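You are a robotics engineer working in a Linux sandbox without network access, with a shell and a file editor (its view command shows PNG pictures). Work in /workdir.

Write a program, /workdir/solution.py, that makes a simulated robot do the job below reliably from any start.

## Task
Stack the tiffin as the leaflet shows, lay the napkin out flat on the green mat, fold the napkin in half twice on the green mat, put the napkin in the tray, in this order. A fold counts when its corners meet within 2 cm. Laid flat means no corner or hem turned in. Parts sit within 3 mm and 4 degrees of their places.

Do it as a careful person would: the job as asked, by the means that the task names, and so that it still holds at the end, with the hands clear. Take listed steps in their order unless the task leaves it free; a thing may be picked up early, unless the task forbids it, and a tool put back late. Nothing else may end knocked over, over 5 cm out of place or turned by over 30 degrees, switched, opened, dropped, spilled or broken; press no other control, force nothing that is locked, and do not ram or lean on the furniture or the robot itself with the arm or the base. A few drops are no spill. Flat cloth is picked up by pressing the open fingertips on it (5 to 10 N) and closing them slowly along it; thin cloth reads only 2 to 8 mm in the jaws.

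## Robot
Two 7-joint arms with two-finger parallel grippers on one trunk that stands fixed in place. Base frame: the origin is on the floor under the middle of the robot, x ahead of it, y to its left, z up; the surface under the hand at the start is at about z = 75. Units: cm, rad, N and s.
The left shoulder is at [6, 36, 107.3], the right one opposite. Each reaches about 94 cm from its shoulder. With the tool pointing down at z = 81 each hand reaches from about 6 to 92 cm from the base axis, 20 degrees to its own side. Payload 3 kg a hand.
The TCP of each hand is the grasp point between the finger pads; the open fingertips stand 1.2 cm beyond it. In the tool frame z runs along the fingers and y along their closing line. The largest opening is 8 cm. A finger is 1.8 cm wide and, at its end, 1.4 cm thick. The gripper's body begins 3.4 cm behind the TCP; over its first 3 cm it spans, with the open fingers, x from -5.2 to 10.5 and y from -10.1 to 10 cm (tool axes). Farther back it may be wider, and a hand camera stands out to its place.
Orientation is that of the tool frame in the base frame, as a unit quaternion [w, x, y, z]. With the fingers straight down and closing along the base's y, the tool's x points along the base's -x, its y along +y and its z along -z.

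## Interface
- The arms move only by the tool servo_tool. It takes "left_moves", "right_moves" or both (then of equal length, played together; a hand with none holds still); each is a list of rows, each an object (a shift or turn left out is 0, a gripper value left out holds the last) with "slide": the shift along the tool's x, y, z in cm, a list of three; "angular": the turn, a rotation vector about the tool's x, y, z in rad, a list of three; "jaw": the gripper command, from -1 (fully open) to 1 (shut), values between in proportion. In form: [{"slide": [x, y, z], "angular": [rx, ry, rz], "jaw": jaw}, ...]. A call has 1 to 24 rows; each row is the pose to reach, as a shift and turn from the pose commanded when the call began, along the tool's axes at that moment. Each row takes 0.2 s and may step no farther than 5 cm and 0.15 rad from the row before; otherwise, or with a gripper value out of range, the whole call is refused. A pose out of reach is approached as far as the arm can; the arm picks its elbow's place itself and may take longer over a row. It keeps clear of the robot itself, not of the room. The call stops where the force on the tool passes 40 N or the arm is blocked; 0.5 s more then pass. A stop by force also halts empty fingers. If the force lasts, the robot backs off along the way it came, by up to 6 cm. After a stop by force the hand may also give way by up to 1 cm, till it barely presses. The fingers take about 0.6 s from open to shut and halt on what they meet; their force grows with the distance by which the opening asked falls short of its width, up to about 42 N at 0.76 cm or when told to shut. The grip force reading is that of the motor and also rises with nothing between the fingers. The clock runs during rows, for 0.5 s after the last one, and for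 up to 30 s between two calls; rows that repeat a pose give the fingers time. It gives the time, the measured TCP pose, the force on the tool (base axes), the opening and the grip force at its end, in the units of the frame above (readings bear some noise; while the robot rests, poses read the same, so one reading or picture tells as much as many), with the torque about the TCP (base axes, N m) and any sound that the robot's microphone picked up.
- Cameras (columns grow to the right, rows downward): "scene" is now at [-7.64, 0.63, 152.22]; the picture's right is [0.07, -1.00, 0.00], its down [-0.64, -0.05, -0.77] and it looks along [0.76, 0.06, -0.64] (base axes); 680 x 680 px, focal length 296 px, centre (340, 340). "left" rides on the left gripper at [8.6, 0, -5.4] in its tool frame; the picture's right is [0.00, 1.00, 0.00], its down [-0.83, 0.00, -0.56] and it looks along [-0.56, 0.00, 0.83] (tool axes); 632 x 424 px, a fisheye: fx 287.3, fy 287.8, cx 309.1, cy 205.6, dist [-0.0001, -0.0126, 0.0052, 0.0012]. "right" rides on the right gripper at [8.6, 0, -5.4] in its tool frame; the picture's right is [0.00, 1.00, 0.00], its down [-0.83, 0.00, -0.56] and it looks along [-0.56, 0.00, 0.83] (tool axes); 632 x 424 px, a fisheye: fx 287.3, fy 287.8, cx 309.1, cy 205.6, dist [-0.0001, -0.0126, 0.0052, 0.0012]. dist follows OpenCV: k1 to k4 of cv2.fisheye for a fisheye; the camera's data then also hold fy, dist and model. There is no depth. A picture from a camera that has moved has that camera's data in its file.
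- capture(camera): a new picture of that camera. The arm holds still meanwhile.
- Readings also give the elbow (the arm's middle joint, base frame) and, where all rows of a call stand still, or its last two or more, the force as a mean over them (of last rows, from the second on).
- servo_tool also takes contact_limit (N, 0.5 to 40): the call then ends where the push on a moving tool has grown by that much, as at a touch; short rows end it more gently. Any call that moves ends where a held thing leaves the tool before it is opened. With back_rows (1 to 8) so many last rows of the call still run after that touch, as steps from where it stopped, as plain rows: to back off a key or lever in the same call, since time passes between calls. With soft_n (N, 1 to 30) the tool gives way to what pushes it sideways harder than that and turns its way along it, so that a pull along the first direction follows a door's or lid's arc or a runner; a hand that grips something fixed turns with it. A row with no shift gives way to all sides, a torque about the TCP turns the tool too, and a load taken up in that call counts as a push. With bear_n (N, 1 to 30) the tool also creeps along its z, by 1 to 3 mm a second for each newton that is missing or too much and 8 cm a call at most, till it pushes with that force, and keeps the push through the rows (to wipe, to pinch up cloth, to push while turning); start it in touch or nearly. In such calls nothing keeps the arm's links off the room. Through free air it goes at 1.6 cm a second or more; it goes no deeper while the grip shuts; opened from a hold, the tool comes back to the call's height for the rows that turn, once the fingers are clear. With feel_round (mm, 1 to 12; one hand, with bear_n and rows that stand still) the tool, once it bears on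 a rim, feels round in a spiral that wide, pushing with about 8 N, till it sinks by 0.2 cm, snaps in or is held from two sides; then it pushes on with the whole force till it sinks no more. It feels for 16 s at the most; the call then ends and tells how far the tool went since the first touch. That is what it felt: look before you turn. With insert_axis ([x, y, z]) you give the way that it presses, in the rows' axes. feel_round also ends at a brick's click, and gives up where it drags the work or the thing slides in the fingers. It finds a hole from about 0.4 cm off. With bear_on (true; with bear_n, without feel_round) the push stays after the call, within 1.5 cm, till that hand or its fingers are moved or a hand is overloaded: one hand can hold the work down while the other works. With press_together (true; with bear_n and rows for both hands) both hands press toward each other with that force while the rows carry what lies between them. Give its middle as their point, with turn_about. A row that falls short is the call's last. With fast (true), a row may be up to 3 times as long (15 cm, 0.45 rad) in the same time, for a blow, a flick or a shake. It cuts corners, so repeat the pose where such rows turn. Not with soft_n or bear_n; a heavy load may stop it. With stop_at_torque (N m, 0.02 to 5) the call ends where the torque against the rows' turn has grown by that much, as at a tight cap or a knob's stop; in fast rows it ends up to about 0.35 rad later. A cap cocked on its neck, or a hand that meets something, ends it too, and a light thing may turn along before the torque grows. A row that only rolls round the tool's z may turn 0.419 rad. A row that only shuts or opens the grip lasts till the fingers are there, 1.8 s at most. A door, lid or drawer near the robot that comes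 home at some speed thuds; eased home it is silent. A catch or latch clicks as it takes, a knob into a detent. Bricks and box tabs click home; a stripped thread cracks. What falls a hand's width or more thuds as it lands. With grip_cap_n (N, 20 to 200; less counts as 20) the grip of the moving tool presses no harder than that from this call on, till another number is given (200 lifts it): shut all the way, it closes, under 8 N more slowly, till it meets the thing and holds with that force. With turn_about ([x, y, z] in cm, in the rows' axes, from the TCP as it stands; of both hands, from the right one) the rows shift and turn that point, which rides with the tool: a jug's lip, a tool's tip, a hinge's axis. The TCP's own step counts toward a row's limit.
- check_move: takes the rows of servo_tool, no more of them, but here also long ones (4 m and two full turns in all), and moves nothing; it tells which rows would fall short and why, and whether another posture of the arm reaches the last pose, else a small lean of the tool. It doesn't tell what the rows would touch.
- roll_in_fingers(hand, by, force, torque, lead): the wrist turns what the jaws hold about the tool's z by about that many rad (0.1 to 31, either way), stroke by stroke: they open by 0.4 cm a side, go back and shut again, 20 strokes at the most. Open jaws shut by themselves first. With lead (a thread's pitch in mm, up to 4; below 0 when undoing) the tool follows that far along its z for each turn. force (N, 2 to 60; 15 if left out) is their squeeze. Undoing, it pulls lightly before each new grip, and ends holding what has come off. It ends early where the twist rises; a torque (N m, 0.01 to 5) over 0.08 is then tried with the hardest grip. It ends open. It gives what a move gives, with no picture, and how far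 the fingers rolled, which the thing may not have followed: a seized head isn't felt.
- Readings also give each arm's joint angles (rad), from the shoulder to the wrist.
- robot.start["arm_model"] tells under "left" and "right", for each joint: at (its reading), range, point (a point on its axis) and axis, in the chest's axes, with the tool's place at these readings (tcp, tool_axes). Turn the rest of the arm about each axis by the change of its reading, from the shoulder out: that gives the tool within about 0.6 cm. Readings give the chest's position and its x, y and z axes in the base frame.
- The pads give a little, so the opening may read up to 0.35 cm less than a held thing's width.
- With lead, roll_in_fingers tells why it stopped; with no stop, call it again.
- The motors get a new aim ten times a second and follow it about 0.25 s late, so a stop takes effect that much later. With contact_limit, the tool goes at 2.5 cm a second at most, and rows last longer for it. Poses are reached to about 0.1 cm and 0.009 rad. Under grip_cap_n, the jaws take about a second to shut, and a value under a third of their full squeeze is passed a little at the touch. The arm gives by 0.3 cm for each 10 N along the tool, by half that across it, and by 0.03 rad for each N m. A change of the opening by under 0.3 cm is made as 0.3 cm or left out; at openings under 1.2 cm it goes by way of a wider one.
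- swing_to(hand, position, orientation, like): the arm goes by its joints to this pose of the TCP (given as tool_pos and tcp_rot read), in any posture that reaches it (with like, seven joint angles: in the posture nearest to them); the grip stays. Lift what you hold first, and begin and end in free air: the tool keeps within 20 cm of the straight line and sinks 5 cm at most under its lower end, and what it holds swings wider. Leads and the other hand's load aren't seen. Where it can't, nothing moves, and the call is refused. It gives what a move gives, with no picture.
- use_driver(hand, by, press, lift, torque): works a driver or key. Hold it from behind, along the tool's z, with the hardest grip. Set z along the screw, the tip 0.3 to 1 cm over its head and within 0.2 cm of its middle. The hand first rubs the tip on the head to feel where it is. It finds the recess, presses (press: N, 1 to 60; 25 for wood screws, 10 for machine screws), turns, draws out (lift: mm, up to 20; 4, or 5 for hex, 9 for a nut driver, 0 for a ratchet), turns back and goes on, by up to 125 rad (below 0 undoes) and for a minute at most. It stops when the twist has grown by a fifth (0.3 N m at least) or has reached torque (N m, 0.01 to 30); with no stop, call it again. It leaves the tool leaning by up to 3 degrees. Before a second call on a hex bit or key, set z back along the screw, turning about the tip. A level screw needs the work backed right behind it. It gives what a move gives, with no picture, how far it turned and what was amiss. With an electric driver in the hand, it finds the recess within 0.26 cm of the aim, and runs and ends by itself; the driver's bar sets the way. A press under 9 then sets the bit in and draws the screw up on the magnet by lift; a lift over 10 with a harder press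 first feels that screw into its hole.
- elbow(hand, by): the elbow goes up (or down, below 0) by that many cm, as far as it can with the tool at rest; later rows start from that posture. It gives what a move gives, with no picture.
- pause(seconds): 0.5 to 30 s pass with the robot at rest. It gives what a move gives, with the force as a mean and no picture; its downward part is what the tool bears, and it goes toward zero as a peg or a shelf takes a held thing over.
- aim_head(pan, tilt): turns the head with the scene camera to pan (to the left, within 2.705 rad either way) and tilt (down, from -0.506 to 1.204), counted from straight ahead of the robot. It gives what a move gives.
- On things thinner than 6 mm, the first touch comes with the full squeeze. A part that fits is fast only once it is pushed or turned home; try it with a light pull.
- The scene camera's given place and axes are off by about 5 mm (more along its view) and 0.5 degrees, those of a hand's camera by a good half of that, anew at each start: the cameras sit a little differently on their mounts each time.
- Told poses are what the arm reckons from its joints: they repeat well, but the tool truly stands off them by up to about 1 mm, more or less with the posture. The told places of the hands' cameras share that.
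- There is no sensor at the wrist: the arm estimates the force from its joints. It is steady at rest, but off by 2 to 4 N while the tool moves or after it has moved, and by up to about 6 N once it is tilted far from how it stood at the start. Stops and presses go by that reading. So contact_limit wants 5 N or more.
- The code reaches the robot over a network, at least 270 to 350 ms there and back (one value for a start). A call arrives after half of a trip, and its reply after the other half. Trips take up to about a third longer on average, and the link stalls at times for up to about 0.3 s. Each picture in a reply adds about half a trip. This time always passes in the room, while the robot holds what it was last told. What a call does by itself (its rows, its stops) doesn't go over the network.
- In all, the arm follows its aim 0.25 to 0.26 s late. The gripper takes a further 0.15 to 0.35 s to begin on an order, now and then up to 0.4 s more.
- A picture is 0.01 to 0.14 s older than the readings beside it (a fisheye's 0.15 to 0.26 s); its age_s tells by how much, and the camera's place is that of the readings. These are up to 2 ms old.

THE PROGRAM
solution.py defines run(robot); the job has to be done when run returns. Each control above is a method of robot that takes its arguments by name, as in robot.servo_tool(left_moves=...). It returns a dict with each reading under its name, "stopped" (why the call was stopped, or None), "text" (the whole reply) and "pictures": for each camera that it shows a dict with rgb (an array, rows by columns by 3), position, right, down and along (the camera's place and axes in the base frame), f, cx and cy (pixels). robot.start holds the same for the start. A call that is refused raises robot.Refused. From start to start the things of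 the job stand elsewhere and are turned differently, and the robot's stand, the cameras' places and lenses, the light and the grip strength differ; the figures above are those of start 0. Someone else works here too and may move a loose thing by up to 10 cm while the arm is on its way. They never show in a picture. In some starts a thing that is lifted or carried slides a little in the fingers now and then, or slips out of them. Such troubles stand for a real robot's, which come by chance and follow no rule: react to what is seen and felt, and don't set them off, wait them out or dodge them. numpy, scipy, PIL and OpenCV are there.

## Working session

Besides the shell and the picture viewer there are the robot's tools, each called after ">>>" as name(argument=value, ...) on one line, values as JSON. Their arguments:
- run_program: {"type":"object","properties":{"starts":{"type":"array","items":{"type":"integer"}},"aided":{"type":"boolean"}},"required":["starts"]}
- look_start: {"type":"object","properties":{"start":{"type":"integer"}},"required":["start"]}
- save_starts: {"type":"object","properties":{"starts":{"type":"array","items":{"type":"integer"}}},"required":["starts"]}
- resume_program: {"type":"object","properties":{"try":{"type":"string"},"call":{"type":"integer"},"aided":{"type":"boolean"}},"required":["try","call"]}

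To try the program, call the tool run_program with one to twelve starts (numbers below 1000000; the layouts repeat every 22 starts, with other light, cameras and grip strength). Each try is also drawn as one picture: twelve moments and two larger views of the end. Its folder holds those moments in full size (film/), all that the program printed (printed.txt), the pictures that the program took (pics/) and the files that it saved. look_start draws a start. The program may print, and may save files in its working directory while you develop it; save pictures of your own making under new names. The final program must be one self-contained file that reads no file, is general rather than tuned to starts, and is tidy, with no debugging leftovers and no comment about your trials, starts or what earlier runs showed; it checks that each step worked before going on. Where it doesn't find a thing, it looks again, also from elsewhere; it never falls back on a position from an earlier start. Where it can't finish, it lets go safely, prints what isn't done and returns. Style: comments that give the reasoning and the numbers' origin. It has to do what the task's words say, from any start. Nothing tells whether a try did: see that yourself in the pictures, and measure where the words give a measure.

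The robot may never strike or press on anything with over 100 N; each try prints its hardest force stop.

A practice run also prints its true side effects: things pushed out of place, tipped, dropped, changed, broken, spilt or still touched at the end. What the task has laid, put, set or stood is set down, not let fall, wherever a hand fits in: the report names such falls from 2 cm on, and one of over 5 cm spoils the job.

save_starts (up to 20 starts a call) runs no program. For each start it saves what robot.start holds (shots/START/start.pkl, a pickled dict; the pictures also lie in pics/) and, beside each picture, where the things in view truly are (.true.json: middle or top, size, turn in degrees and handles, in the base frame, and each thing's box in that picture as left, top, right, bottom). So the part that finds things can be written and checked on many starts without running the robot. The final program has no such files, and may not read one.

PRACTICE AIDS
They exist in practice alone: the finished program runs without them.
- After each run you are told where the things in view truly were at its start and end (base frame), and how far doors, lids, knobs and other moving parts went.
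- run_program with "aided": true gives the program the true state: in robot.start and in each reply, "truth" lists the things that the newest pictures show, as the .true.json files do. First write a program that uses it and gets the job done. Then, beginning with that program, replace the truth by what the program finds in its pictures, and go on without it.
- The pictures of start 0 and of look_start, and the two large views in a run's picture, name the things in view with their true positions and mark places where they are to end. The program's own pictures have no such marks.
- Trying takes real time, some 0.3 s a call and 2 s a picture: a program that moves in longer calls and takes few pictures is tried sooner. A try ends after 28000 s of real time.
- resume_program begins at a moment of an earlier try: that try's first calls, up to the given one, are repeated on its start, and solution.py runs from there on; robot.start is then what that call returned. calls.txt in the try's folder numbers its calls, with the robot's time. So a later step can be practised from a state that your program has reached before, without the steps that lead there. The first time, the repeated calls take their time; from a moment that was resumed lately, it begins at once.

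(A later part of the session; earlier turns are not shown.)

View /workdir/v/a.png

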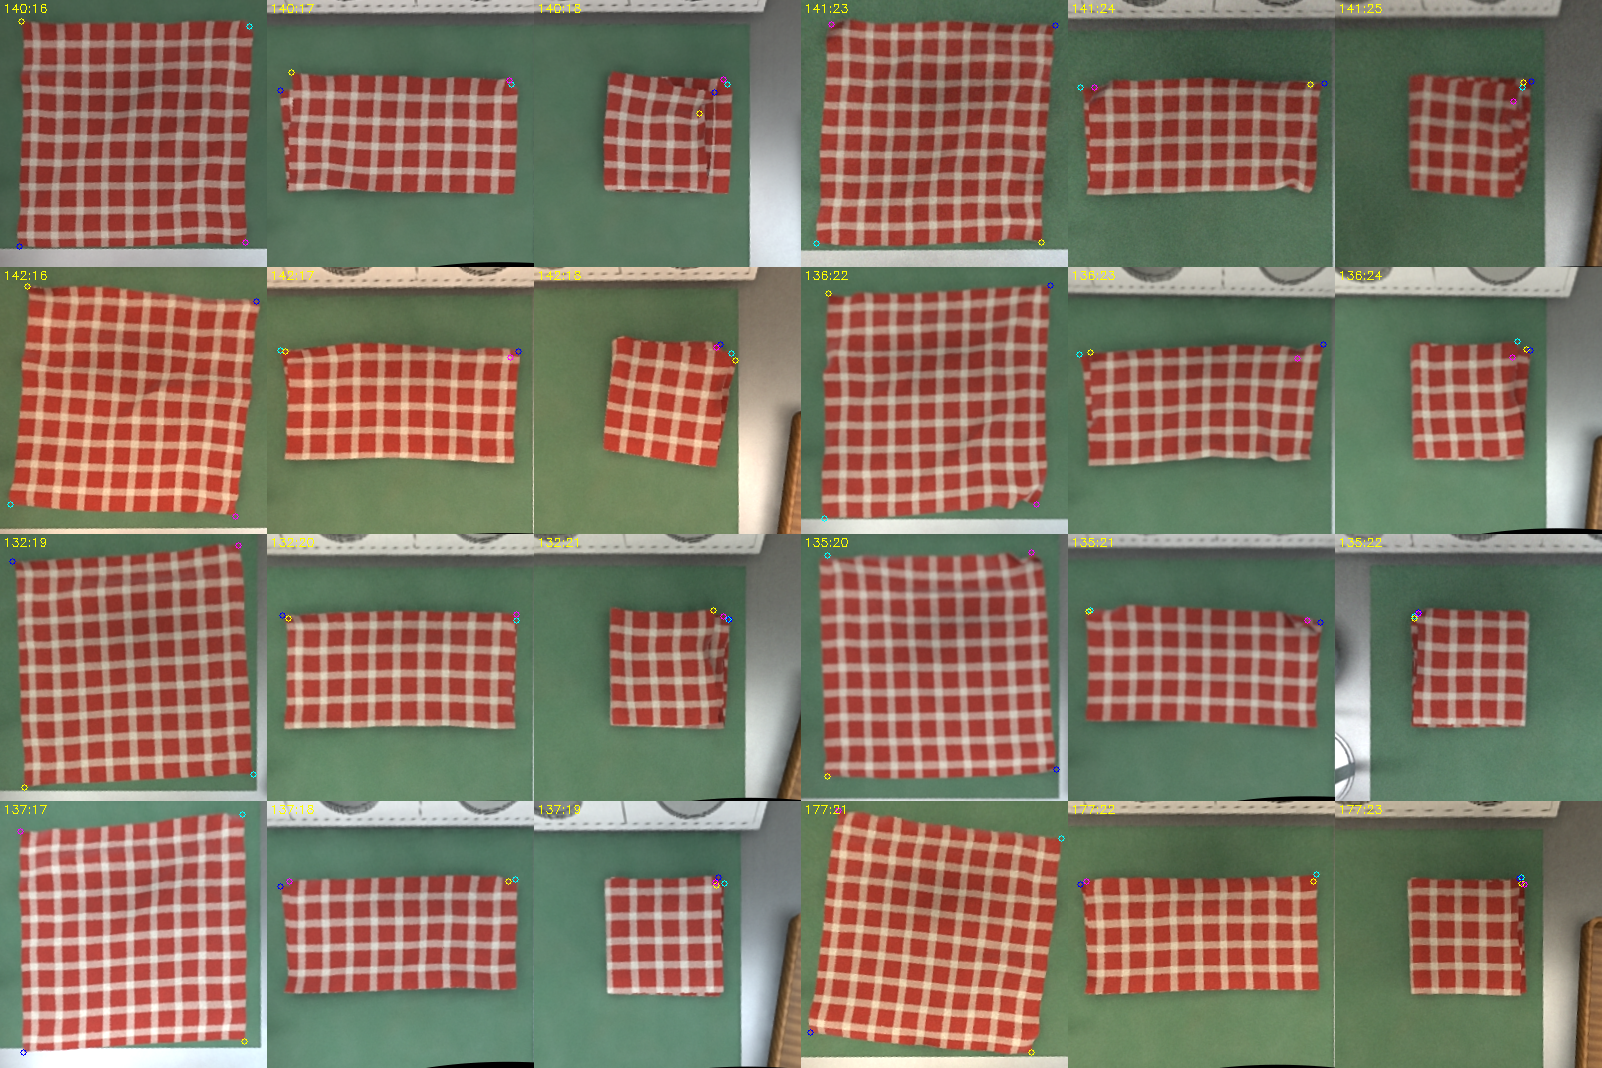

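```bash
cd /workdir; wc -l src/*.py dev/*.py dev/x* 2>/dev/null | tail -40; cat src/h_napkin.py
```

```text
    13 dev/t16.py
    11 dev/t17.py
    22 dev/t2.py
    16 dev/t3.py
    13 dev/t4.py
    11 dev/t5.py
    25 dev/t6.py
    15 dev/t7.py
     8 dev/t8.py
    10 dev/t9.py
    15 dev/tif.py
    20 dev/tracks.py
    13 dev/x1.py
   116 dev/x10.py
    16 dev/x11.py
    35 dev/x12.py
    14 dev/x2.py
    13 dev/x3.py
    21 dev/x4.py
    33 dev/x5.py
    34 dev/x6.py
    33 dev/x7.py
    78 dev/x8.py
     7 dev/x9.py
    17 dev/y1.py
    16 dev/y2.py
    10 dev/z.py
    13 dev/x1.py
   116 dev/x10.py
    16 dev/x11.py
    35 dev/x12.py
    14 dev/x2.py
    13 dev/x3.py
    21 dev/x4.py
    33 dev/x5.py
    34 dev/x6.py
    33 dev/x7.py
    78 dev/x8.py
     7 dev/x9.py
  4161 total


# ---------------------------------------------------------------- the napkin

class Napkin:
    """Lays the napkin flat, folds it twice and puts it in the tray. What goes wrong is begun anew."""

    def __init__(self, cell):
        self.cell, self.arms, self.fingers = cell, cell.arms, Fingers(cell)
        self.mat = cell.mat[:2]
        self.near_edge = self.mat[0] - cell.mat[3] / 2
        # The napkin's line on the mat, which leaves the hands room beside the tiffin.
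        self.lane = self.mat[1] - 1.4
        self.place = None
        self.tray = None
        self.stripes = None             # where the stripes run, counted from the napkin's middle
        self.shift = 0.0                # how far to the left the first fold lays the upper half on the lower
        self.side = 1.0                 # the half that the second fold turns over: 1 is the left, -1 the right
        self.open_corner = self.mat     # where the napkin's corners were last meant to meet

    def finish(self):
        self.find_tray()
        for _ in range(8):
            flat = self.spread()
            strip = self.fold_across(flat)
            quarter = strip and self.fold_along(strip)
            if quarter and self.put_in_tray(quarter):
                return
            self.fingers.put_down()
        raise GiveUp('the napkin does not stay folded')

    # ------------------------------------------------------------ looking

    def nearer(self, xy):
        return 'left' if xy[1] > 5 else 'right'

    def find_tray(self, hands=HANDS):
        places = ([self.tray[0]] if self.tray else []) + [self.mat + (-9, y) for y in (-33, -45, -22, 33)]
        for place in places:
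            hand = self.nearer(place) if len(hands) > 1 else hands[0]
            self.tray = find_tray(self.cell.look(hand, place, 32, back=6), place)
            if self.tray is not None:
                rim = box_points((-10.2, 10.2), (-10.2, 10.2), (TRAY_RIM, TRAY_RIM), (15, 15, 1))
                rim = rim[np.abs(rim[:, :2]).max(1) > 10]
                self.cell.obstacles['tray'] = turned(rim, self.tray[1]) + lifted(self.tray[0], 0.0)
                return
        raise GiveUp('the tray is not to be seen')

    def look(self, z=CLOTH):
        """A sight of the whole napkin: where it was last, else anywhere on the table."""
        places = [self.place] * (self.place is not None) \
            + [self.mat + shift for shift in ((14, -34), (0, 0), (-22, 0), (-12, -36), (10, 34), (-22, 30))]
        for place in places:
            hand = self.nearer(place)
            for turn in (0.0, 0.7, -0.7):
                sight = Sight(self.cell.look(hand, place, 32, turn - 0.7 * azimuth(hand, place), 7), place, z)
                if not sight.found:
                    break
                if sight.whole and dist(sight.centre, place) < 9:
                    self.place = sight.centre
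                    return sight
                place = sight.centre
        raise GiveUp('the napkin is not to be seen')

    # ------------------------------------------------------------ laying it flat

    def spread(self):
        """Works on the napkin till it lies flat on the mat, and gives its square."""
        turned_over = False
        for _ in range(14):
            sight = self.look()
            size = bounding_box(sight.border)[2]
            folded = sight.area > 0.8 * size.prod() and size.min() < 17.0
            wide = sight.area > 0.52 * NAPKIN ** 2 and not folded
            if wide:
                square = Square(sight)
                if turned_over and square.fit > 0.75 and square.gaps.max() < 7.0 and self.on_mat(square, 1.5):
                    sight, square = self.smooth(sight, square)
                if self.is_flat(square) and self.on_mat(square, 0.5):
                    return square
            turned_over = wide and self.turn_over(sight)
            if not turned_over:
                self.open_up(sight, folded)
            self.fingers.put_down()
        raise GiveUp('the napkin does not come to lie flat')

    def take_corner(self, sight, folded):
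        """Takes the best corner in reach: by its looks, by how far it sticks out and how near it is. Gives the hand, or None.

        Of a folded napkin it pinches only the top layer, by its open corner.
        """
        def order(tip):
            if folded:
                return dist(tip.place, self.open_corner)
            if sight.area > 0.3 * NAPKIN ** 2:      # half open, it is mostly a triangle, whose square corner is double
                return -dist(tip.place, sight.centre)
            return 0.02 * tip.place[0] - tip.likeness - 0.04 * dist(tip.place, sight.centre)

        for hand, tip in itertools.product(('right', 'left'), sorted(sight.tips(), key=order)):
            pin, z = (tip.place - tip.out * 8.5, CLOTH + 0.4) if folded else (tip.place - tip.out * 4.5, CLOTH)
            plan = self.fingers.stance([hand], tip.out, lambda stance: [by_pad(stance, pin, z, tip.out, w) for w in (5.4, 0.0)], 5.4)
            if plan:
                print('tip', hand, tip, folded)
                taken = self.fingers.gather({hand: by_pad(plan[1], pin, z, tip.out, 5.4)}, 5.4, {hand: tip.out * (folded - 1)})
                return hand if taken else None
        raise GiveUp('the napkin is out of reach')

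    def trail(self):
        """Hangs the napkin from the right hand and trails it out from the mat towards that arm's shoulder."""
        arms, y = self.arms, max(self.mat[1] - 14.0, -16.5)     # farther right the left hand doesn't reach its tail
        end = np.array([max(self.near_edge - 13.0, 6.0 + math.sqrt(max(46.0 ** 2 - (y + 36.0) ** 2, 0.0))), y])
        yaw, way = 0.6, heading(0.6)
        self.place = end + way * 17.0
        here, start = arms.at['right'], within_reach('right', end + way * 34.0, TABLE + 37.0, yaw)
        return arms.go('right', within_reach('right', here[:2], TABLE + 20.0, here[3]),
                       within_reach('right', here[:2] + 0.2 * (start[:2] - here[:2]), start[2], here[3]),
                       start, start, start, step=3.5) \
            and arms.go('right', within_reach('right', end + way * 31.0, TABLE + 27.0, yaw),
                        pose(end + way * 15.0, TABLE + 12.0, yaw), pose(end, TABLE + 3.8, yaw), step=2.5) \
            and arms.holds('right')

    def look_past(self, hand):
        """A sight of the napkin while the other hand holds it."""
        view = self.place + ((0, 8) if hand == 'left' else (-2, -13))
        return Sight(self.cell.look(hand, view, 31, -0.5 * azimuth(hand, self.place), 7), self.place)

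    def take_second(self, hand, choose, top_layer):
        """Takes the first of the corners `choose(sight)` that there is room at, while the other hand holds on.

        A pad that sweeps in from outside takes all the layers, one that starts on the cloth only the top one.
        """
        for _ in range(2):
            sight = self.look_past(hand)
            grips = (self.second_grip(hand, sight, tip, top_layer) for tip in choose(sight))
            grip = next(filter(None, grips), None)
            if grip is None or not self.arms.holds(OTHER[hand]):
                return False
            if self.fingers.gather(*grip):
                return True
        return False

    def second_grip(self, hand, sight, tip, top_layer):
        """What Fingers.gather needs for taking this corner across the line from the other hand, or None."""
        holder = self.arms.at[OTHER[hand]]
        line = unit(tip.place - holder[:2])
        if dist(tip.place, holder[:2]) < 18.5 or not 0.2 < bearing(line * SIDE[hand]) < 2.0:
            return None
        out = across(line) * np.sign(across(line) @ (tip.place - sight.centre))
        edge, back = (edge_in_lane(sight.border, tip.place - line * 2.4, way, 0.5) for way in (out, -out))
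        span = np.clip(dist(edge, back) - 1.2, 3.0, 5.4 if top_layer else 4.5)
        opening = span + (-0.4 if top_layer else 0.9)
        upright = paired(hand, edge - out * span, CLOTH, out, opening)
        away = by_pad(pose((0, 0), 0, upright[3], line * -0.25), edge - out * span, CLOTH, out, opening)
        for p, room in ((upright, 4.5), (away, 3.0)):
            if hands_gap(p, holder) > room and reaches(hand, p) and self.cell.clearance(p, opening) > 0.3:
                print('second', tip, p, span)
                # Straight from above, the right hand would meet the left forearm.
                return {hand: p}, opening, {hand: out if top_layer else -out}, line * 7.0 * (hand == 'right')
        return None

    def open_up(self, sight, folded):
        """Opens a crumpled napkin.

        Trailed by one corner it shows a second, mostly the opposite one. Stretched between these it
        lies down as a triangle, whose apex is a neighbour of both.
        """
        arms = self.arms

        def tails(sight):
            # The next corner along a hem is about 24 from the fingers.
            return sorted(sight.tips(), key=lambda tip: 0.05 * abs(dist(tip.place, arms.at['right'][:2]) - 24.0) - tip.likeness)

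        def apexes(sight):
            # Of two the left one is the better: no layer lies across its hem, to hang over it afterwards.
            tips = [tip for tip in sight.tips() if tip.out[0] < -0.6 and dist(tip.place, arms.at['left'][:2]) < 27.5]
            return sorted(tips, key=lambda tip: -tip.place @ heading(2.6)) if sight.area < 0.57 * NAPKIN ** 2 else []

        ends = self.take_corner(sight, folded) == 'right' and self.trail() and self.take_second('left', tails, False) \
            and self.lay_by_two(self.mat + (5.5, -3.5), NAPKIN - 4.5)
        if not ends:
            return
        self.release({'right': ends['right']}, 3.0)
        # The left hand holds on, turned and leaning so as to leave room at the apex.
        arms.go('left', shifted(arms.at['left'], AHEAD * 3.0, MAT + 3.0),
                pose(ends['left'] + AHEAD * 3.5, MAT + 3.0, 1.1, heading(1.1) * -0.12), step=1.5)
        if self.take_second('right', apexes, True):
            self.release(self.lay_by_two(self.mat + (7.0, -3.5), NAPKIN - 4.5), 4.3)

    def lay_by_two(self, middle, hang, most=30.0):
        """Stretches what the hands hold and lays it towards the leaflet, till they stand either side of `middle`.

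        Gives {hand: place}.
        """
        left = np.array([middle[0], self.mat[1] + 10.0])        # the left hand's body then just passes the tiffin
        span = min(self.fingers.hang_up(left - AHEAD * (hang + 5.0), hang + 3.0, most), 26.0)
        left[1] = min(left[1], middle[1] + span / 2)
        self.place = left - (9.0, 11.5)
        return self.lay_pair({'left': left, 'right': left - LEFT * span}, hang)

    def lay_pair(self, ends, hang, way=AHEAD, run_up=5.0):
        def pose_at(hand, back, height, pitch):
            p = paired(hand, ends[hand] - way * back, MAT + height, way, 0.0, 0.33 * pitch)
            return aloft(hand, p[:2], p[2], p[3]) if height > 18 or height > 8 and stretch(hand, p) > 70 else p

        return ends if self.fingers.lay(lambda *point: {hand: pose_at(hand, *point) for hand in ends}, hang, run_up) else {}

    def release(self, ends, run, way=AHEAD):
        if ends:
            self.fingers.sweep(lambda ahead, height, opening: {
                hand: paired(hand, end + way * ahead, MAT + height, way, opening, 0.35) for hand, end in ends.items()}, run, 3.5)

    def fit_together(self, poses, opening):
        return hands_gap(*poses.values()) > 3.0 and all(
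            self.cell.clearance(p, opening) > 0.3 and stretch(hand, p) < 70.5 for hand, p in poses.items())

    def hem_grips(self, sight):
        """({hand: pose} for taking the near hem at both ends, the hands' distances from its corners), or None."""
        left, right = (sight.border[np.argmax(sight.border @ (-1, SIDE[hand]))] for hand in HANDS)
        line = unit(left - right)
        out = across(line)
        # The left hand may need more room beside the tiffin, and on a short hem both need more between them.
        for insets in ((2.2, 2.2), (3.4, 2.2), (2.2, 1.2), (1.2, 1.2), (4.6, 2.2), (3.4, 1.2), (5.4, 1.2)):
            poses = {hand: paired(hand, edge_in_lane(sight.border, spot, out) - out * 4.5, CLOTH, out, 5.4)
                     for hand, spot in zip(HANDS, (left - line * insets[0], right + line * insets[1]))}
            if self.fit_together(poses, 5.4):
                return poses, insets
        return None

    def turn_over(self, sight):
        """Takes the near hem at both ends, lets the napkin hang and lays it on the mat, other side up.

        So the hem that was held ends folded back on top, where a stroke turns it out; laid with the same
        side up, it would be tucked under. False if the hands don't fit.
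        """
        span, fingers, grips = 4.5, self.fingers, self.hem_grips(sight)
        if grips is None:
            return False
        poses, insets = grips
        if fingers.gather(poses, span + 0.9, {hand: across(heading(p[3])) * -1 for hand, p in poses.items()}):
            middle = np.array([self.near_edge + 0.3 + NAPKIN - span, self.lane + (insets[1] - insets[0]) / 2])
            ends = self.lay_by_two(middle, NAPKIN - span, NAPKIN + 0.2 - sum(insets))
            self.release(ends, 4.8)
            if ends:
                fingers.open_on(lambda opening: {hand: paired(hand, end + AHEAD * (span - 10.0), CLOTH, AHEAD, opening, SKIM)
                                                 for hand, end in ends.items()}, 0.0, 8.0)
        return True

    def on_mat(self, shape, leeway):
        offsets = turned(lifted(shape.corners - self.mat, 0.0), -self.cell.mat[2])[:, :2]
        return np.all(np.abs(offsets) < self.cell.mat[3:] / 2 + leeway)

    LIMITS = (1.2, 1.5)

    def is_flat(self, square):
        return square.gaps[::14].max() < self.LIMITS[0] and square.gaps.max() < self.LIMITS[1] and square.excess < 1.0 and square.fit > 0.88

    def smooth(self, sight, square):
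        """Strokes turned-in corners and hems out, each as long as that helps. Those turned under it can't get at."""
        tried = []
        for _ in range(4):
            print('square', sight.area, square.fit, square.excess, square.gaps.reshape(4, -1).max(1), square.gaps[::14], square.gaps.sum())
            done = []
            for k in np.argsort(-square.gaps)[:np.sum(square.gaps >= 1.0)]:
                foot, gap = square.feet[k], square.gaps[k]
                fresh = all(dist(foot, other) > 7.0 or gap < before - 0.8 for other, before in tried)
                if fresh and len(done) < 5 and all(dist(foot, other) > 7.0 for other, _ in done) and self.stroke_out(square, k):
                    done.append((foot, gap))
            if not done:
                break
            tried += done
            sight = self.look()
            square = Square(sight)
            if self.is_flat(square):
                break
        print('square', sight.area, square.fit, square.excess, square.gaps.reshape(4, -1).max(1), square.gaps[::14], square.gaps.sum())
        return sight, square

    def stroke_out(self, square, k):
        """Strokes towards the k-th point of the hems, as squarely as there is room for."""
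        foot, gap, corner = square.feet[k], square.gaps[k], (k + 2) // 14 % 4
        at_corner = (k + 2) % 14 < 5 and square.gaps[14 * corner] > 0.7 * gap or k % 14 == 0
        if at_corner:
            foot, gap = square.feet[14 * corner], square.gaps[14 * corner]
        if at_corner and corner > 1 and gap < 2.4:
            # What is left at a corner that was held is mostly a ridge, which is pressed and drawn out along the hem.
            way = unit(square.corners[corner] - square.corners[3 - corner])
            edge = edge_in_lane(square.border, square.on_side(2, abs(corner - 2 - 1.3 / NAPKIN)), way, 0.6)
            print('ease', k, gap, foot, edge)
            return self.fingers.stroke(edge - way * 6.7, way, 4.0, 5.2 + gap)
        out = unit((square.corners[corner] if at_corner else square.on_side(k // 14, 0.5)) - square.centre)
        print('stroke', k, gap, foot, out)
        # A flap reaches as far inside the fold as the hem is missing outside it.
        return any(self.fingers.stroke(foot - out * gap - way * np.clip(8.0 - 2 * gap, 2.4, 7.0), way, 0.0, 8.0, SKIM)
                   for way in (heading(bearing(out) + aside) for aside in (0.0, 0.35, -0.35, 0.7, -0.7)))

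    # ------------------------------------------------------------ folding

    def fold_across(self, flat):
        """Pinches the middle line up at both its ends, 2.3 inside the hems, and lays the hanging halves down together.

        It lays them towards the robot: so the far corners, which have been held and are bent, come on top.
        """
        opening, spots = 3.6, {'left': flat.on_side(3, 0.5), 'right': flat.on_side(1, 0.5)}
        line = unit(spots['left'] - spots['right'])
        poses = {hand: paired(hand, spot - line * SIDE[hand] * 2.3 + across(line) * opening / 2, CLOTH, -across(line), opening)
                 for hand, spot in spots.items()}
        span = dist(poses['left'][:2], poses['right'][:2])
        if not self.fingers.gather(poses, opening, {hand: np.zeros(2) for hand in HANDS}):
            return None
        x = self.mat[0] - 0.7
        ends = {hand: np.array([x, self.lane + SIDE[hand] * span / 2]) for hand in HANDS}
        # Hanging, the cloth keeps about 0.7 of its shear.
        self.place, self.stripes, self.shift = np.array([x + 5.0, self.lane]), flat.stripes, 0.7 * flat.shear + 0.2
        if not self.lay_pair(ends, NAPKIN / 2 - 2.6, -AHEAD, 3.3):
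            return None
        self.release(ends, 1.0, -AHEAD)
        for y in (-6.8, 6.8):
            self.fingers.dab(np.array([x - 1.5, self.lane + y]), LEFT, 5.4, CLOTH + 0.1, AHEAD * -0.8)
        strip = Strip(self.look(CLOTH + 0.3), self.stripes)
        print('strip', strip.corners.ravel(), strip.lengths, strip.gaps, strip.excess, 'S', strip.fit, flat.shear, strip.tips.ravel())
        even = strip.lengths[1::2].max() < 14.3 and np.all(np.abs(strip.lengths[::2] - 26.8) < 1.5)
        return strip if even and strip.fit > 0.9 and strip.gaps.max() < 1.5 and strip.excess < 1.1 else None

    def fold_along(self, strip):
        """Turns half of the strip over like a page, and strokes out the end that was held.

        Round this fold the inner layer has about 1.4 less to go, so it turns the end where that layer lies back.
        """
        fingers, arms, span, run = self.fingers, self.arms, 4.7, 5.0
        self.side = side = -1.0 if self.shift > 0 else 1.0

        def lane(inset):
            return (strip.on_side(3, inset / strip.lengths[3]), strip.on_side(1, 1 - inset / strip.lengths[1]))[::int(side)]

        def poses(stance):
            return [by_pad(stance, source, CLOTH, -way, span + 0.9, -0.035), by_pad(stance, target + way * run, MAT + 1.8, way, 4.5, 0.35)]

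        for inset in (5.8, 5.0, 4.2):       # the hand may need more room beside the tiffin or the tray
            start, end = lane(inset)
            way = unit(end - start)
            source, target = start + way * span, end - way * (span + 0.9)
            hand, stance = fingers.stance(HANDS, way, poses, span + 0.9) or (None, None)
            if hand:
                break
        print('fold_along', hand, stance, inset, side)
        if hand is None or not fingers.gather({hand: poses(stance)[0]}, span + 0.9, {hand: way}):
            return None
        path = [by_pad(stance, source + (target - source) * share, MAT + height, way, 0.0, 0.33 * pitch)
                for share, height, pitch in ((0.03, 2, 0), (0.25, 7, 0.2), (0.65, 7, 0.8), (0.92, 3.5, 1), (1, 2, 1))]
        if not (arms.go(hand, *path, step=1.5) and arms.holds(hand)):
            return None
        fingers.sweep(lambda ahead, height, opening: {
            hand: by_pad(stance, target + way * ahead, MAT + 0.4 + height, way, opening, 0.35)}, run)
        self.place, self.open_corner = end - way * 7.0, strip.tips[int(side < 0)]
        for inset in (2.3, 10.0):
            fingers.stroke(lane(inset)[1] - way * 8.3, way, 0.0, 8.0, SKIM, CLOTH + 0.4)
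        fingers.dab(end - way * 11.7, across(way), 7.0, CLOTH + 0.4, way * 0.3)
        quarter, spread = self.true_up([self.open_corner, self.open_corner - (0.3, self.shift)], CLOTH)
        return quarter if quarter.is_even() and spread < 1.8 else None

    def true_up(self, hidden, floor, turn=0.0):
        """Looks at the folded napkin, and slides its top layer if that is a little off.

        `hidden` are the places of corners that lie underneath. Gives the quarter and how far its corners are apart.
        """
        for last in (False, True):
            quarter = Quarter(self.look(floor + 0.7), self.stripes, self.side, turn)
            spread = spatial.distance.pdist([*hidden, quarter.tip, quarter.open_corner]).max()
            print('quarter', quarter.corners.ravel(), quarter.lengths, quarter.gaps, quarter.excess, 'S', quarter.fit, spread,
                  (np.array([*hidden, quarter.tip]) - quarter.open_corner).ravel())
            miss = np.mean([*hidden, quarter.open_corner], 0) - quarter.tip
            if last or spread < 1.1 or not 0.6 < np.linalg.norm(miss) < 3.0:
                return quarter, spread
            print('drag', miss)
            # A longer slide would take the inner layers along.
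            self.fingers.drag(quarter.tip + unit(quarter.centre - quarter.tip) * 3.3, unit(miss) * min(np.linalg.norm(miss), 1.5), floor + 0.5)

    # ------------------------------------------------------------ into the tray

    def carry(self, quarter, middle, turn, floor, k=0):
        """Scoops the folded napkin up by the side with its first fold, and lays it down round `middle`, turned by `turn`."""
        fingers, arms, span, out = self.fingers, self.arms, 4.5, quarter.out[k]
        share = 0.5 if k == 0 else 0.65 if k == 1 or k == 2 and self.side < 0 else 0.35
        pin, way = quarter.on_side(k, share) - out * span, heading(bearing(out) + turn)
        hang = ((pin - quarter.border) @ out).max()
        end = middle + way * ((pin - quarter.centre) @ out + 1.2 * (k == 0)) + across(way) * ((pin - quarter.centre) @ across(out))

        def tilt(width):
            # One pad stands on four layers, 0.42 thick, and the heel of the other, 1.4 farther out, on the mat.
            return max(0.42 / (max(width, 1.3) + 1.4), 0.07)

        def path(stance):
            return [by_pad(stance, end - way * back, floor + 0.4 + height, way, 0.0, 0.25 * pitch) for back, height, pitch in (
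                (hang + run_up, hang + 5.0, 0.0), (hang + run_up, hang + 1.0, 0.0), (0.5 * hang + 1.5, 0.75 * hang, 0.4),
                (0.15 * hang + 1.0, 0.45 * hang, 0.8), (0.0, 1.3, 1.0))]

        def poses(stance):
            return [by_pad(stance, pin, CLOTH + 0.3, out, span + 0.9, -tilt(span + 0.9))]

        def carries(hand, stance):
            return all(reaches(hand, p) for p in path(leaning(hand, stance[3] + turn, path)))

        run_up = 2.4 if k == 0 else 1.2
        hand, stance = fingers.stance(HANDS, out, poses, span + 0.9, carries) or (None, None)
        print('carry', k, hand, stance)
        if hand is None or not fingers.gather({hand: poses(stance)[0]}, span + 0.9, {hand: -out}, tilt=tilt):
            return False
        here, (first, *laying) = arms.at[hand], path(leaning(hand, stance[3] + turn, path))
        if not (arms.go(hand, within_reach(hand, here[:2] - out * 2.0, here[2] + 6.0, here[3]),
                        within_reach(hand, here[:2] - out * 6.0, first[2], here[3]), step=1.5)
                and arms.go(hand, first, first, first, step=2.5) and arms.holds(hand)):
            return False
        self.place, self.open_corner = middle, middle + heading(turn - self.side * PI / 4) * 9.0
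        self.peek('hanging')
        if not (arms.go(hand, *laying, step=1.2) and arms.holds(hand)):
            return False
        arms.jaws([hand], 1.5, 3.0, 3.0, 3.0)
        arms.rise([hand], TABLE + 8, step=1.5)
        self.peek('released')
        fingers.dab(end + way * 1.0, across(way), 5.0, floor + 0.6, np.zeros(2))
        return True

    def put_in_tray(self, quarter, k=0):
        self.find_tray()
        turn = nearest_turn(self.tray[1] - bearing(quarter.out[0]), 0.0, PI / 2)
        if not self.carry(quarter, self.tray[0], turn, TRAY_FLOOR, k):
            return False
        self.find_tray()
        laid, spread = self.true_up([], TRAY_FLOOR + 0.15, turn)
        inside = turned(lifted(laid.border - self.tray[0], 0.0), -self.tray[1])[:, :2]
        print('laid', np.abs(inside).max(), self.tray)
        return laid.is_even() and spread < 1.8 and np.abs(inside).max() < TRAY / 2 - 0.6
```

```bash
cd /workdir; cat src/g_cloth.py
```

```text
# ---------------------------------------------------------------- handling cloth

AHEAD, LEFT = np.array([1.0, 0.0]), np.array([0.0, 1.0])
CLOTH = MAT + 0.15      # the height of fingertips that press on the napkin
SKIM = 0.028            # with this pitch one pad bears, and the other stands 1 to 2.5 mm higher


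def by_pad(stance, spot, z, way, opening=0.0, pitch=0.0):
    """The pose that puts the tip of one pad at (spot, z) and the other pad `opening` farther along `way`.

    The stance gives the yaw and a lean across the closing line; a pitch leans the fingers along `way`.
    """
    p = pose(spot, z + 0.9 * np.linalg.norm(stance[4:]), stance[3], stance[4:] + way * pitch)
    _, y, fingers = tool_axes(p).T
    p[:3] += y * np.sign(y[:2] @ way) * opening / 2 - fingers * 1.2
    return p


def leaning(hand, yaw, poses, most=0.55):
    """The stance at this yaw that leans the least, yet reaches all of `poses(stance)` or comes nearest to it.

    It leans across the closing line, so that both pads stay on the surface. Towards the camera it can
    lean by 0.28 only before that meets the table.
    """
    stance = pose((0, 0), 0, yaw)
    side = np.sign(heading(yaw) @ heading(azimuth(hand, poses(stance)[-1])))
    for lean in np.arange(0.0, min(most, 0.28 if side > 0 else most) + 0.01, 0.04):
        stance = pose((0, 0), 0, yaw, heading(yaw) * side * lean)
        if all(stretch(hand, p) < 70.0 for p in poses(stance)):
            break
    return stance


def within_reach(hand, xy, z, yaw):
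    """A pose in free air, leaning away from the shoulder as far as the arm needs it."""
    for lean in np.arange(0.0, 0.8, 0.05):
        p = pose(xy, z, yaw, heading(azimuth(hand, xy)) * lean)
        if stretch(hand, p) < 69.5:
            break
    return p


def aloft(hand, xy, z, yaw):
    """A pose for holding the napkin up. Near the robot the fingers lean back; else the upper arm would, and turn over."""
    for lean in np.arange(0.0, 0.56, 0.05):
        p = pose(xy, z, yaw, AHEAD * -lean)
        if stretch(hand, p) > 46.0:
            break
    return p if lean else within_reach(hand, xy, z, yaw)


def paired(hand, spot, z, way, opening=0.0, pitch=0.0):
    """A pose for working with both hands side by side, closing along `way`.

    Both cameras point to the right, away from the tiffin; near the robot the left wrist doesn't get quite round.
    """
    yaw = nearest_turn(bearing(way) + PI / 2, PI / 2, PI)
    if hand == 'left':
        yaw = min(yaw, azimuth(hand, spot) + 2.0)

    def poses(stance):
        return [by_pad(stance, spot, z, way, opening, pitch)]

    return poses(leaning(hand, yaw, poses))[0]


class Fingers:
    """Takes, lays and smooths cloth."""

    def __init__(self, cell):
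        self.cell, self.arms = cell, cell.arms

    def stance(self, hands, way, poses, opening, suits=lambda hand, stance: True):
        """(hand, stance) that does best at closing along `way` in all of `poses(stance)`, or None."""
        best, best_merit = None, -math.inf
        busy = min(hands, key=lambda hand: abs(self.arms.at[hand][1]))
        for hand, half_turns in itertools.product(hands, range(-2, 3)):
            yaw = nearest_turn(bearing(way) + PI / 2, 0, PI) + half_turns * PI
            leans = [pose((0, 0), 0, yaw, heading(yaw) * lean) for lean in (-0.3, -0.15, 0.15, 0.28)]
            # Near its shoulder the forearm hangs almost straight down; a lean would make the wrist flip.
            for stance in [leaning(hand, yaw, poses)] + leans * (stretch(hand, poses(leans[1])[0]) > 45):
                if all(reaches(hand, p) for p in poses(stance)) and suits(hand, stance):
                    gap = min(self.cell.clearance(p, opening) for p in poses(stance))
                    merit = min(gap, 1.2) - 4 * np.linalg.norm(stance[4:]) - 0.1 * abs(yaw - self.arms.at[hand][3]) \
                        - 0.9 * (hand != busy)
                    if gap > 0.3 and merit > best_merit:
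                        best, best_merit = (hand, stance), merit
        return best

    def approach(self, over, opening, aside=(0.0, 0.0)):
        """Takes the hands to {hand: pose}, a little over the cloth: straight there if they are near, else from above.

        A single hand may come down so far aside, and cover the rest of its way low over the table.
        """
        arms, hand = self.arms, next(iter(over))
        if all(dist(arms.at[hand][:2], p[:2]) < 15 and abs(arms.at[hand][3] - p[3]) < 0.1 and arms.at[hand][2] < 85
               for hand, p in over.items()) and (len(over) > 1 or self.cell.out_of_the_way(OTHER[hand])):
            return arms.move({hand: [shifted(arms.at[hand], z=p[2]), p] for hand, p in over.items()}, opening=opening)
        if len(over) > 1:
            for hand in filter(self.cell.twisted, over):
                self.cell.park(hand)
            return self.cell.fly(over, opening=opening)
        return self.cell.travel(hand, shifted(over[hand], aside), opening=opening) \
            and (not np.any(aside) or arms.go(hand, over[hand], step=3.0))

    def press(self, poses, opening, force, aside=(0.0, 0.0), slant=np.zeros(2)):
        """Sets the fingertips down in {hand: pose} and bears on them. False if they don't get there.

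        Over the last 1.5 of their way down they move sideways by `slant`, which rolls a fold that way.
        """
        arms, hands, low = self.arms, list(poses), 0.5 if slant.any() else 1.2
        if not self.approach({hand: shifted(p, -slant, p[2] + 5.0) for hand, p in poses.items()}, opening, aside):
            return False
        if arms.move({hand: [shifted(p, -slant, p[2] + 2.0), shifted(p, z=p[2] + low)] for hand, p in poses.items()},
                     step=1.0, contact_limit=8):
            arms.touch(hands, min(p[2] for p in poses.values()) - 0.8)
        return all(arms.at[hand][2] < p[2] + 3.0 for hand, p in poses.items()) \
            and arms.jaws(hands, None, None, None, bear_n=force)

    def gather(self, poses, opening, drifts, aside=(0.0, 0.0), tilt=lambda width: 0.0):
        """Presses the open fingers on the cloth and shuts them slowly. True if every hand then holds some.

        A hand follows its drift by half of what it closes: so the pad on that side stays where it is.
        It also leans that way by `tilt(width)`, which keeps the other pad down.
        """
        arms = self.arms

        def closed(hand, start, width):
            return arms.at[hand] + pose(drifts[hand] * (start - width) / 2 * (start > 1.3), 0.0, 0.0,
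                                        drifts[hand] * (tilt(width) - tilt(start)))

        if not self.press(poses, opening, 7, aside):
            return False
        for _ in range(4):
            width = max(arms.width(hand) for hand in poses)
            widths = [*np.arange(width - 0.3, 1.3, -0.3)[:21], 0, 0, 0]
            if not arms.play({hand: [(closed(hand, width, w), w) for w in widths] for hand in poses}, bear_n=7):
                arms.jaws(poses, None, None, None, None, bear_n=7)      # a stop takes the push off
            elif max(arms.width(hand) for hand in poses) < 0.6:
                break
        return all(arms.holds(hand) and arms.width(hand) < 2.0 for hand in poses)

    def hang_up(self, left, height, most=30.0):
        """Lifts what both hands hold, takes the left hand to that place and the right one beside it, and draws
        the cloth taut, which undoes the creases between them. Gives their span."""
        arms = self.arms
        arms.move({hand: [within_reach(hand, arms.at[hand][:2], MAT + 8.0, arms.at[hand][3]),
                          aloft(hand, arms.at[hand][:2], MAT + height, arms.at[hand][3])] for hand in HANDS}, step=3.0)
        start, line = dict(arms.at), arms.at['left'][:2] - arms.at['right'][:2]
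        span, ways = max(np.linalg.norm(line), 19.5), {hand: [] for hand in HANDS}
        for share in (0.33, 0.67, 1.0):
            spot = start['left'][:2] + (left - start['left'][:2]) * share
            line_now = heading(bearing(line) + (PI / 2 - bearing(line)) * share) * span
            for hand, xy in zip(HANDS, (spot, spot - line_now)):
                yaw = start[hand][3] + (paired(hand, xy, MAT + height, AHEAD)[3] - start[hand][3]) * share
                ways[hand].append(aloft(hand, xy, MAT + height, yaw))
        arms.move(ways, step=3.0)
        # A hem is taut at about 23. A diagonal goes on giving, and past 30 the napkin narrows to a rope.
        slack = arms.go('right', shifted(arms.at['right'], LEFT * min(span - most, 0.0)), step=0.35, contact_limit=5)
        print('tight', span, dist(arms.at['left'][:2], arms.at['right'][:2]), arms.reply['left_wrist_force'], arms.reply['right_wrist_force'])
        return dist(arms.at['left'][:2], arms.at['right'][:2]) - 0.7 * (not slack)

    def let_go(self, hand):
        self.arms.jaws([hand], 2.5, 4.5, 4.5)
        self.arms.rise([hand], TABLE + 12, step=2.5)

    def lay(self, poses_at, hang, run_up):
        """Lays what hangs `hang` below the fingertips, so that it trails out flat behind them.

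        `poses_at(back, height, pitch)` gives {hand: pose} that far short of the end and over the surface.
        """
        arms = self.arms
        start = poses_at(hang + run_up, hang + 3.0, 0.0)
        arms.move({hand: [shifted(arms.at[hand], z=p[2]), p, p, p, p] for hand, p in start.items()}, step=2.5)
        path = [poses_at(*point) for point in ((hang + run_up - 1.0, hang + 1.0, 0.0), (0.57 * hang, 0.48 * hang, 0.6),
                                               (3.0, 2.8, 0.9), (0.0, 1.3, 1.0))]
        return all(arms.holds(hand) for hand in start) \
            and arms.move({hand: [poses[hand] for poses in path] for hand in start}, step=1.5) \
            and all(arms.holds(hand) for hand in start)

    def sweep(self, poses_at, run, opening=4.5):
        """Lets go of what has been laid and tips the pleat that was held forward, with the trailing pad.

        `poses_at(ahead, height, opening)` gives {hand: pose} with that pad so far on and over the surface.
        """
        arms = self.arms
        path = [(poses_at(0.0, 1.5, w), w) for w in (1.5, (1.5 + opening) / 2, opening, opening, opening)]
        path += [(poses_at(ahead, 1.3, opening), None) for ahead in np.linspace(0, run, math.ceil(run / 0.8) + 1)[1:]]
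        hands = list(path[0][0])
        arms.play({hand: [(poses[hand], w) for poses, w in path] for hand in hands})
        arms.touch(hands, min(arms.at[hand][2] for hand in hands) - 1.5)
        arms.jaws(hands, None, None, None, bear_n=6)
        lift = [poses_at(run - 0.3, 2.5, opening), poses_at(run - 2.0, 6.5, opening)]
        arms.move({hand: [poses[hand] for poses in lift] for hand in hands}, step=2.0)

    def open_on(self, poses_at, first, last):
        """Sets the fingertips down and opens them from one width to another; `poses_at(opening)` gives {hand: pose}."""
        arms, start = self.arms, poses_at(first)
        if not self.press(start, first, 6):
            return False
        # The jaws follow their orders two rows later than the arm, so the arm gets its own that much later.
        widths = [*np.arange(max(first + 0.5, 1.3), last, 0.5), last, last, last]
        path = [poses_at(late) for late in [first, first] + widths]
        arms.play({hand: [(arms.at[hand] + poses[hand] - p, w) for poses, w in zip(path, widths)]
                   for hand, p in start.items()}, bear_n=6)
        arms.rise(start, max(p[2] for p in start.values()) + 4.3, step=1.5)
        return True

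    def stroke(self, pin, way, first, last, pitch=0.0, z=CLOTH):
        """Pins the cloth with one pad and strokes it along `way` with the other, from one opening to another.

        Level, the stroking pad draws a pleat out. With a slight pitch it skims over flat cloth,
        so that it can't drag that along, and turns over only what lies folded back or stands up.
        """
        plan = self.stance(HANDS, way, lambda stance: [by_pad(stance, pin, z, way, w, pitch) for w in (first, last)], last)
        return bool(plan) and self.open_on(lambda w: {plan[0]: by_pad(plan[1], pin, z, way, w, pitch)}, first, last)

    def dab(self, spot, way, opening, z, slant):
        """Presses a fold down with both pads. They come in at a slant, so that it rolls outwards and not back."""
        def poses(stance):
            return [by_pad(stance, spot - way * opening / 2, z, way, opening)]

        plan = self.stance(HANDS, way, poses, opening)
        if plan:
            self.press({plan[0]: poses(plan[1])[0]}, opening, 8, slant=slant)
            self.arms.rise([plan[0]], z + 5.8, step=1.5)

    def drag(self, spot, shift, z=CLOTH):
        """Bears on the cloth with the shut fingers and slides it along. False if no hand can."""
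        for way in (AHEAD, LEFT, unit(AHEAD + LEFT), unit(AHEAD - LEFT)):
            def poses(stance):
                return [by_pad(stance, xy, z, way) for xy in (spot, spot + shift)]

            plan = self.stance(HANDS, way, poses, 0.0)
            if plan and self.press({plan[0]: poses(plan[1])[0]}, 0.0, 5):
                self.arms.go(plan[0], shifted(self.arms.at[plan[0]], shift), step=0.6, bear_n=5)
                self.arms.rise([plan[0]], z + 5.5, step=1.5, opening=1.5)
                return True
        return False

    def put_down(self, hands=HANDS):
        """Lowers whatever the hands hold to the mat, lets go and takes them out of the way."""
        arms = self.arms
        for hand in sorted(hands, key=arms.holds):
            if arms.holds(hand) and arms.at[hand][2] > TABLE + 8 and not arms.holds(OTHER[hand]) or \
                    arms.holds(hand) and hand == 'left' and arms.at[hand][1] > self.cell.mat[1] + 12:
                low = pose(self.cell.mat[:2] - (12, 0), MAT + 3.0, azimuth(hand, self.cell.mat[:2]))
                arms.go(hand, within_reach(hand, arms.at[hand][:2], TABLE + 40, arms.at[hand][3]),
                        within_reach(hand, low[:2] + (12, 0), TABLE + 40, low[3]), low, step=3.0)
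            if arms.holds(hand) or arms.at[hand][2] < TABLE + 8:
                self.let_go(hand)
            self.cell.park(hand)
```

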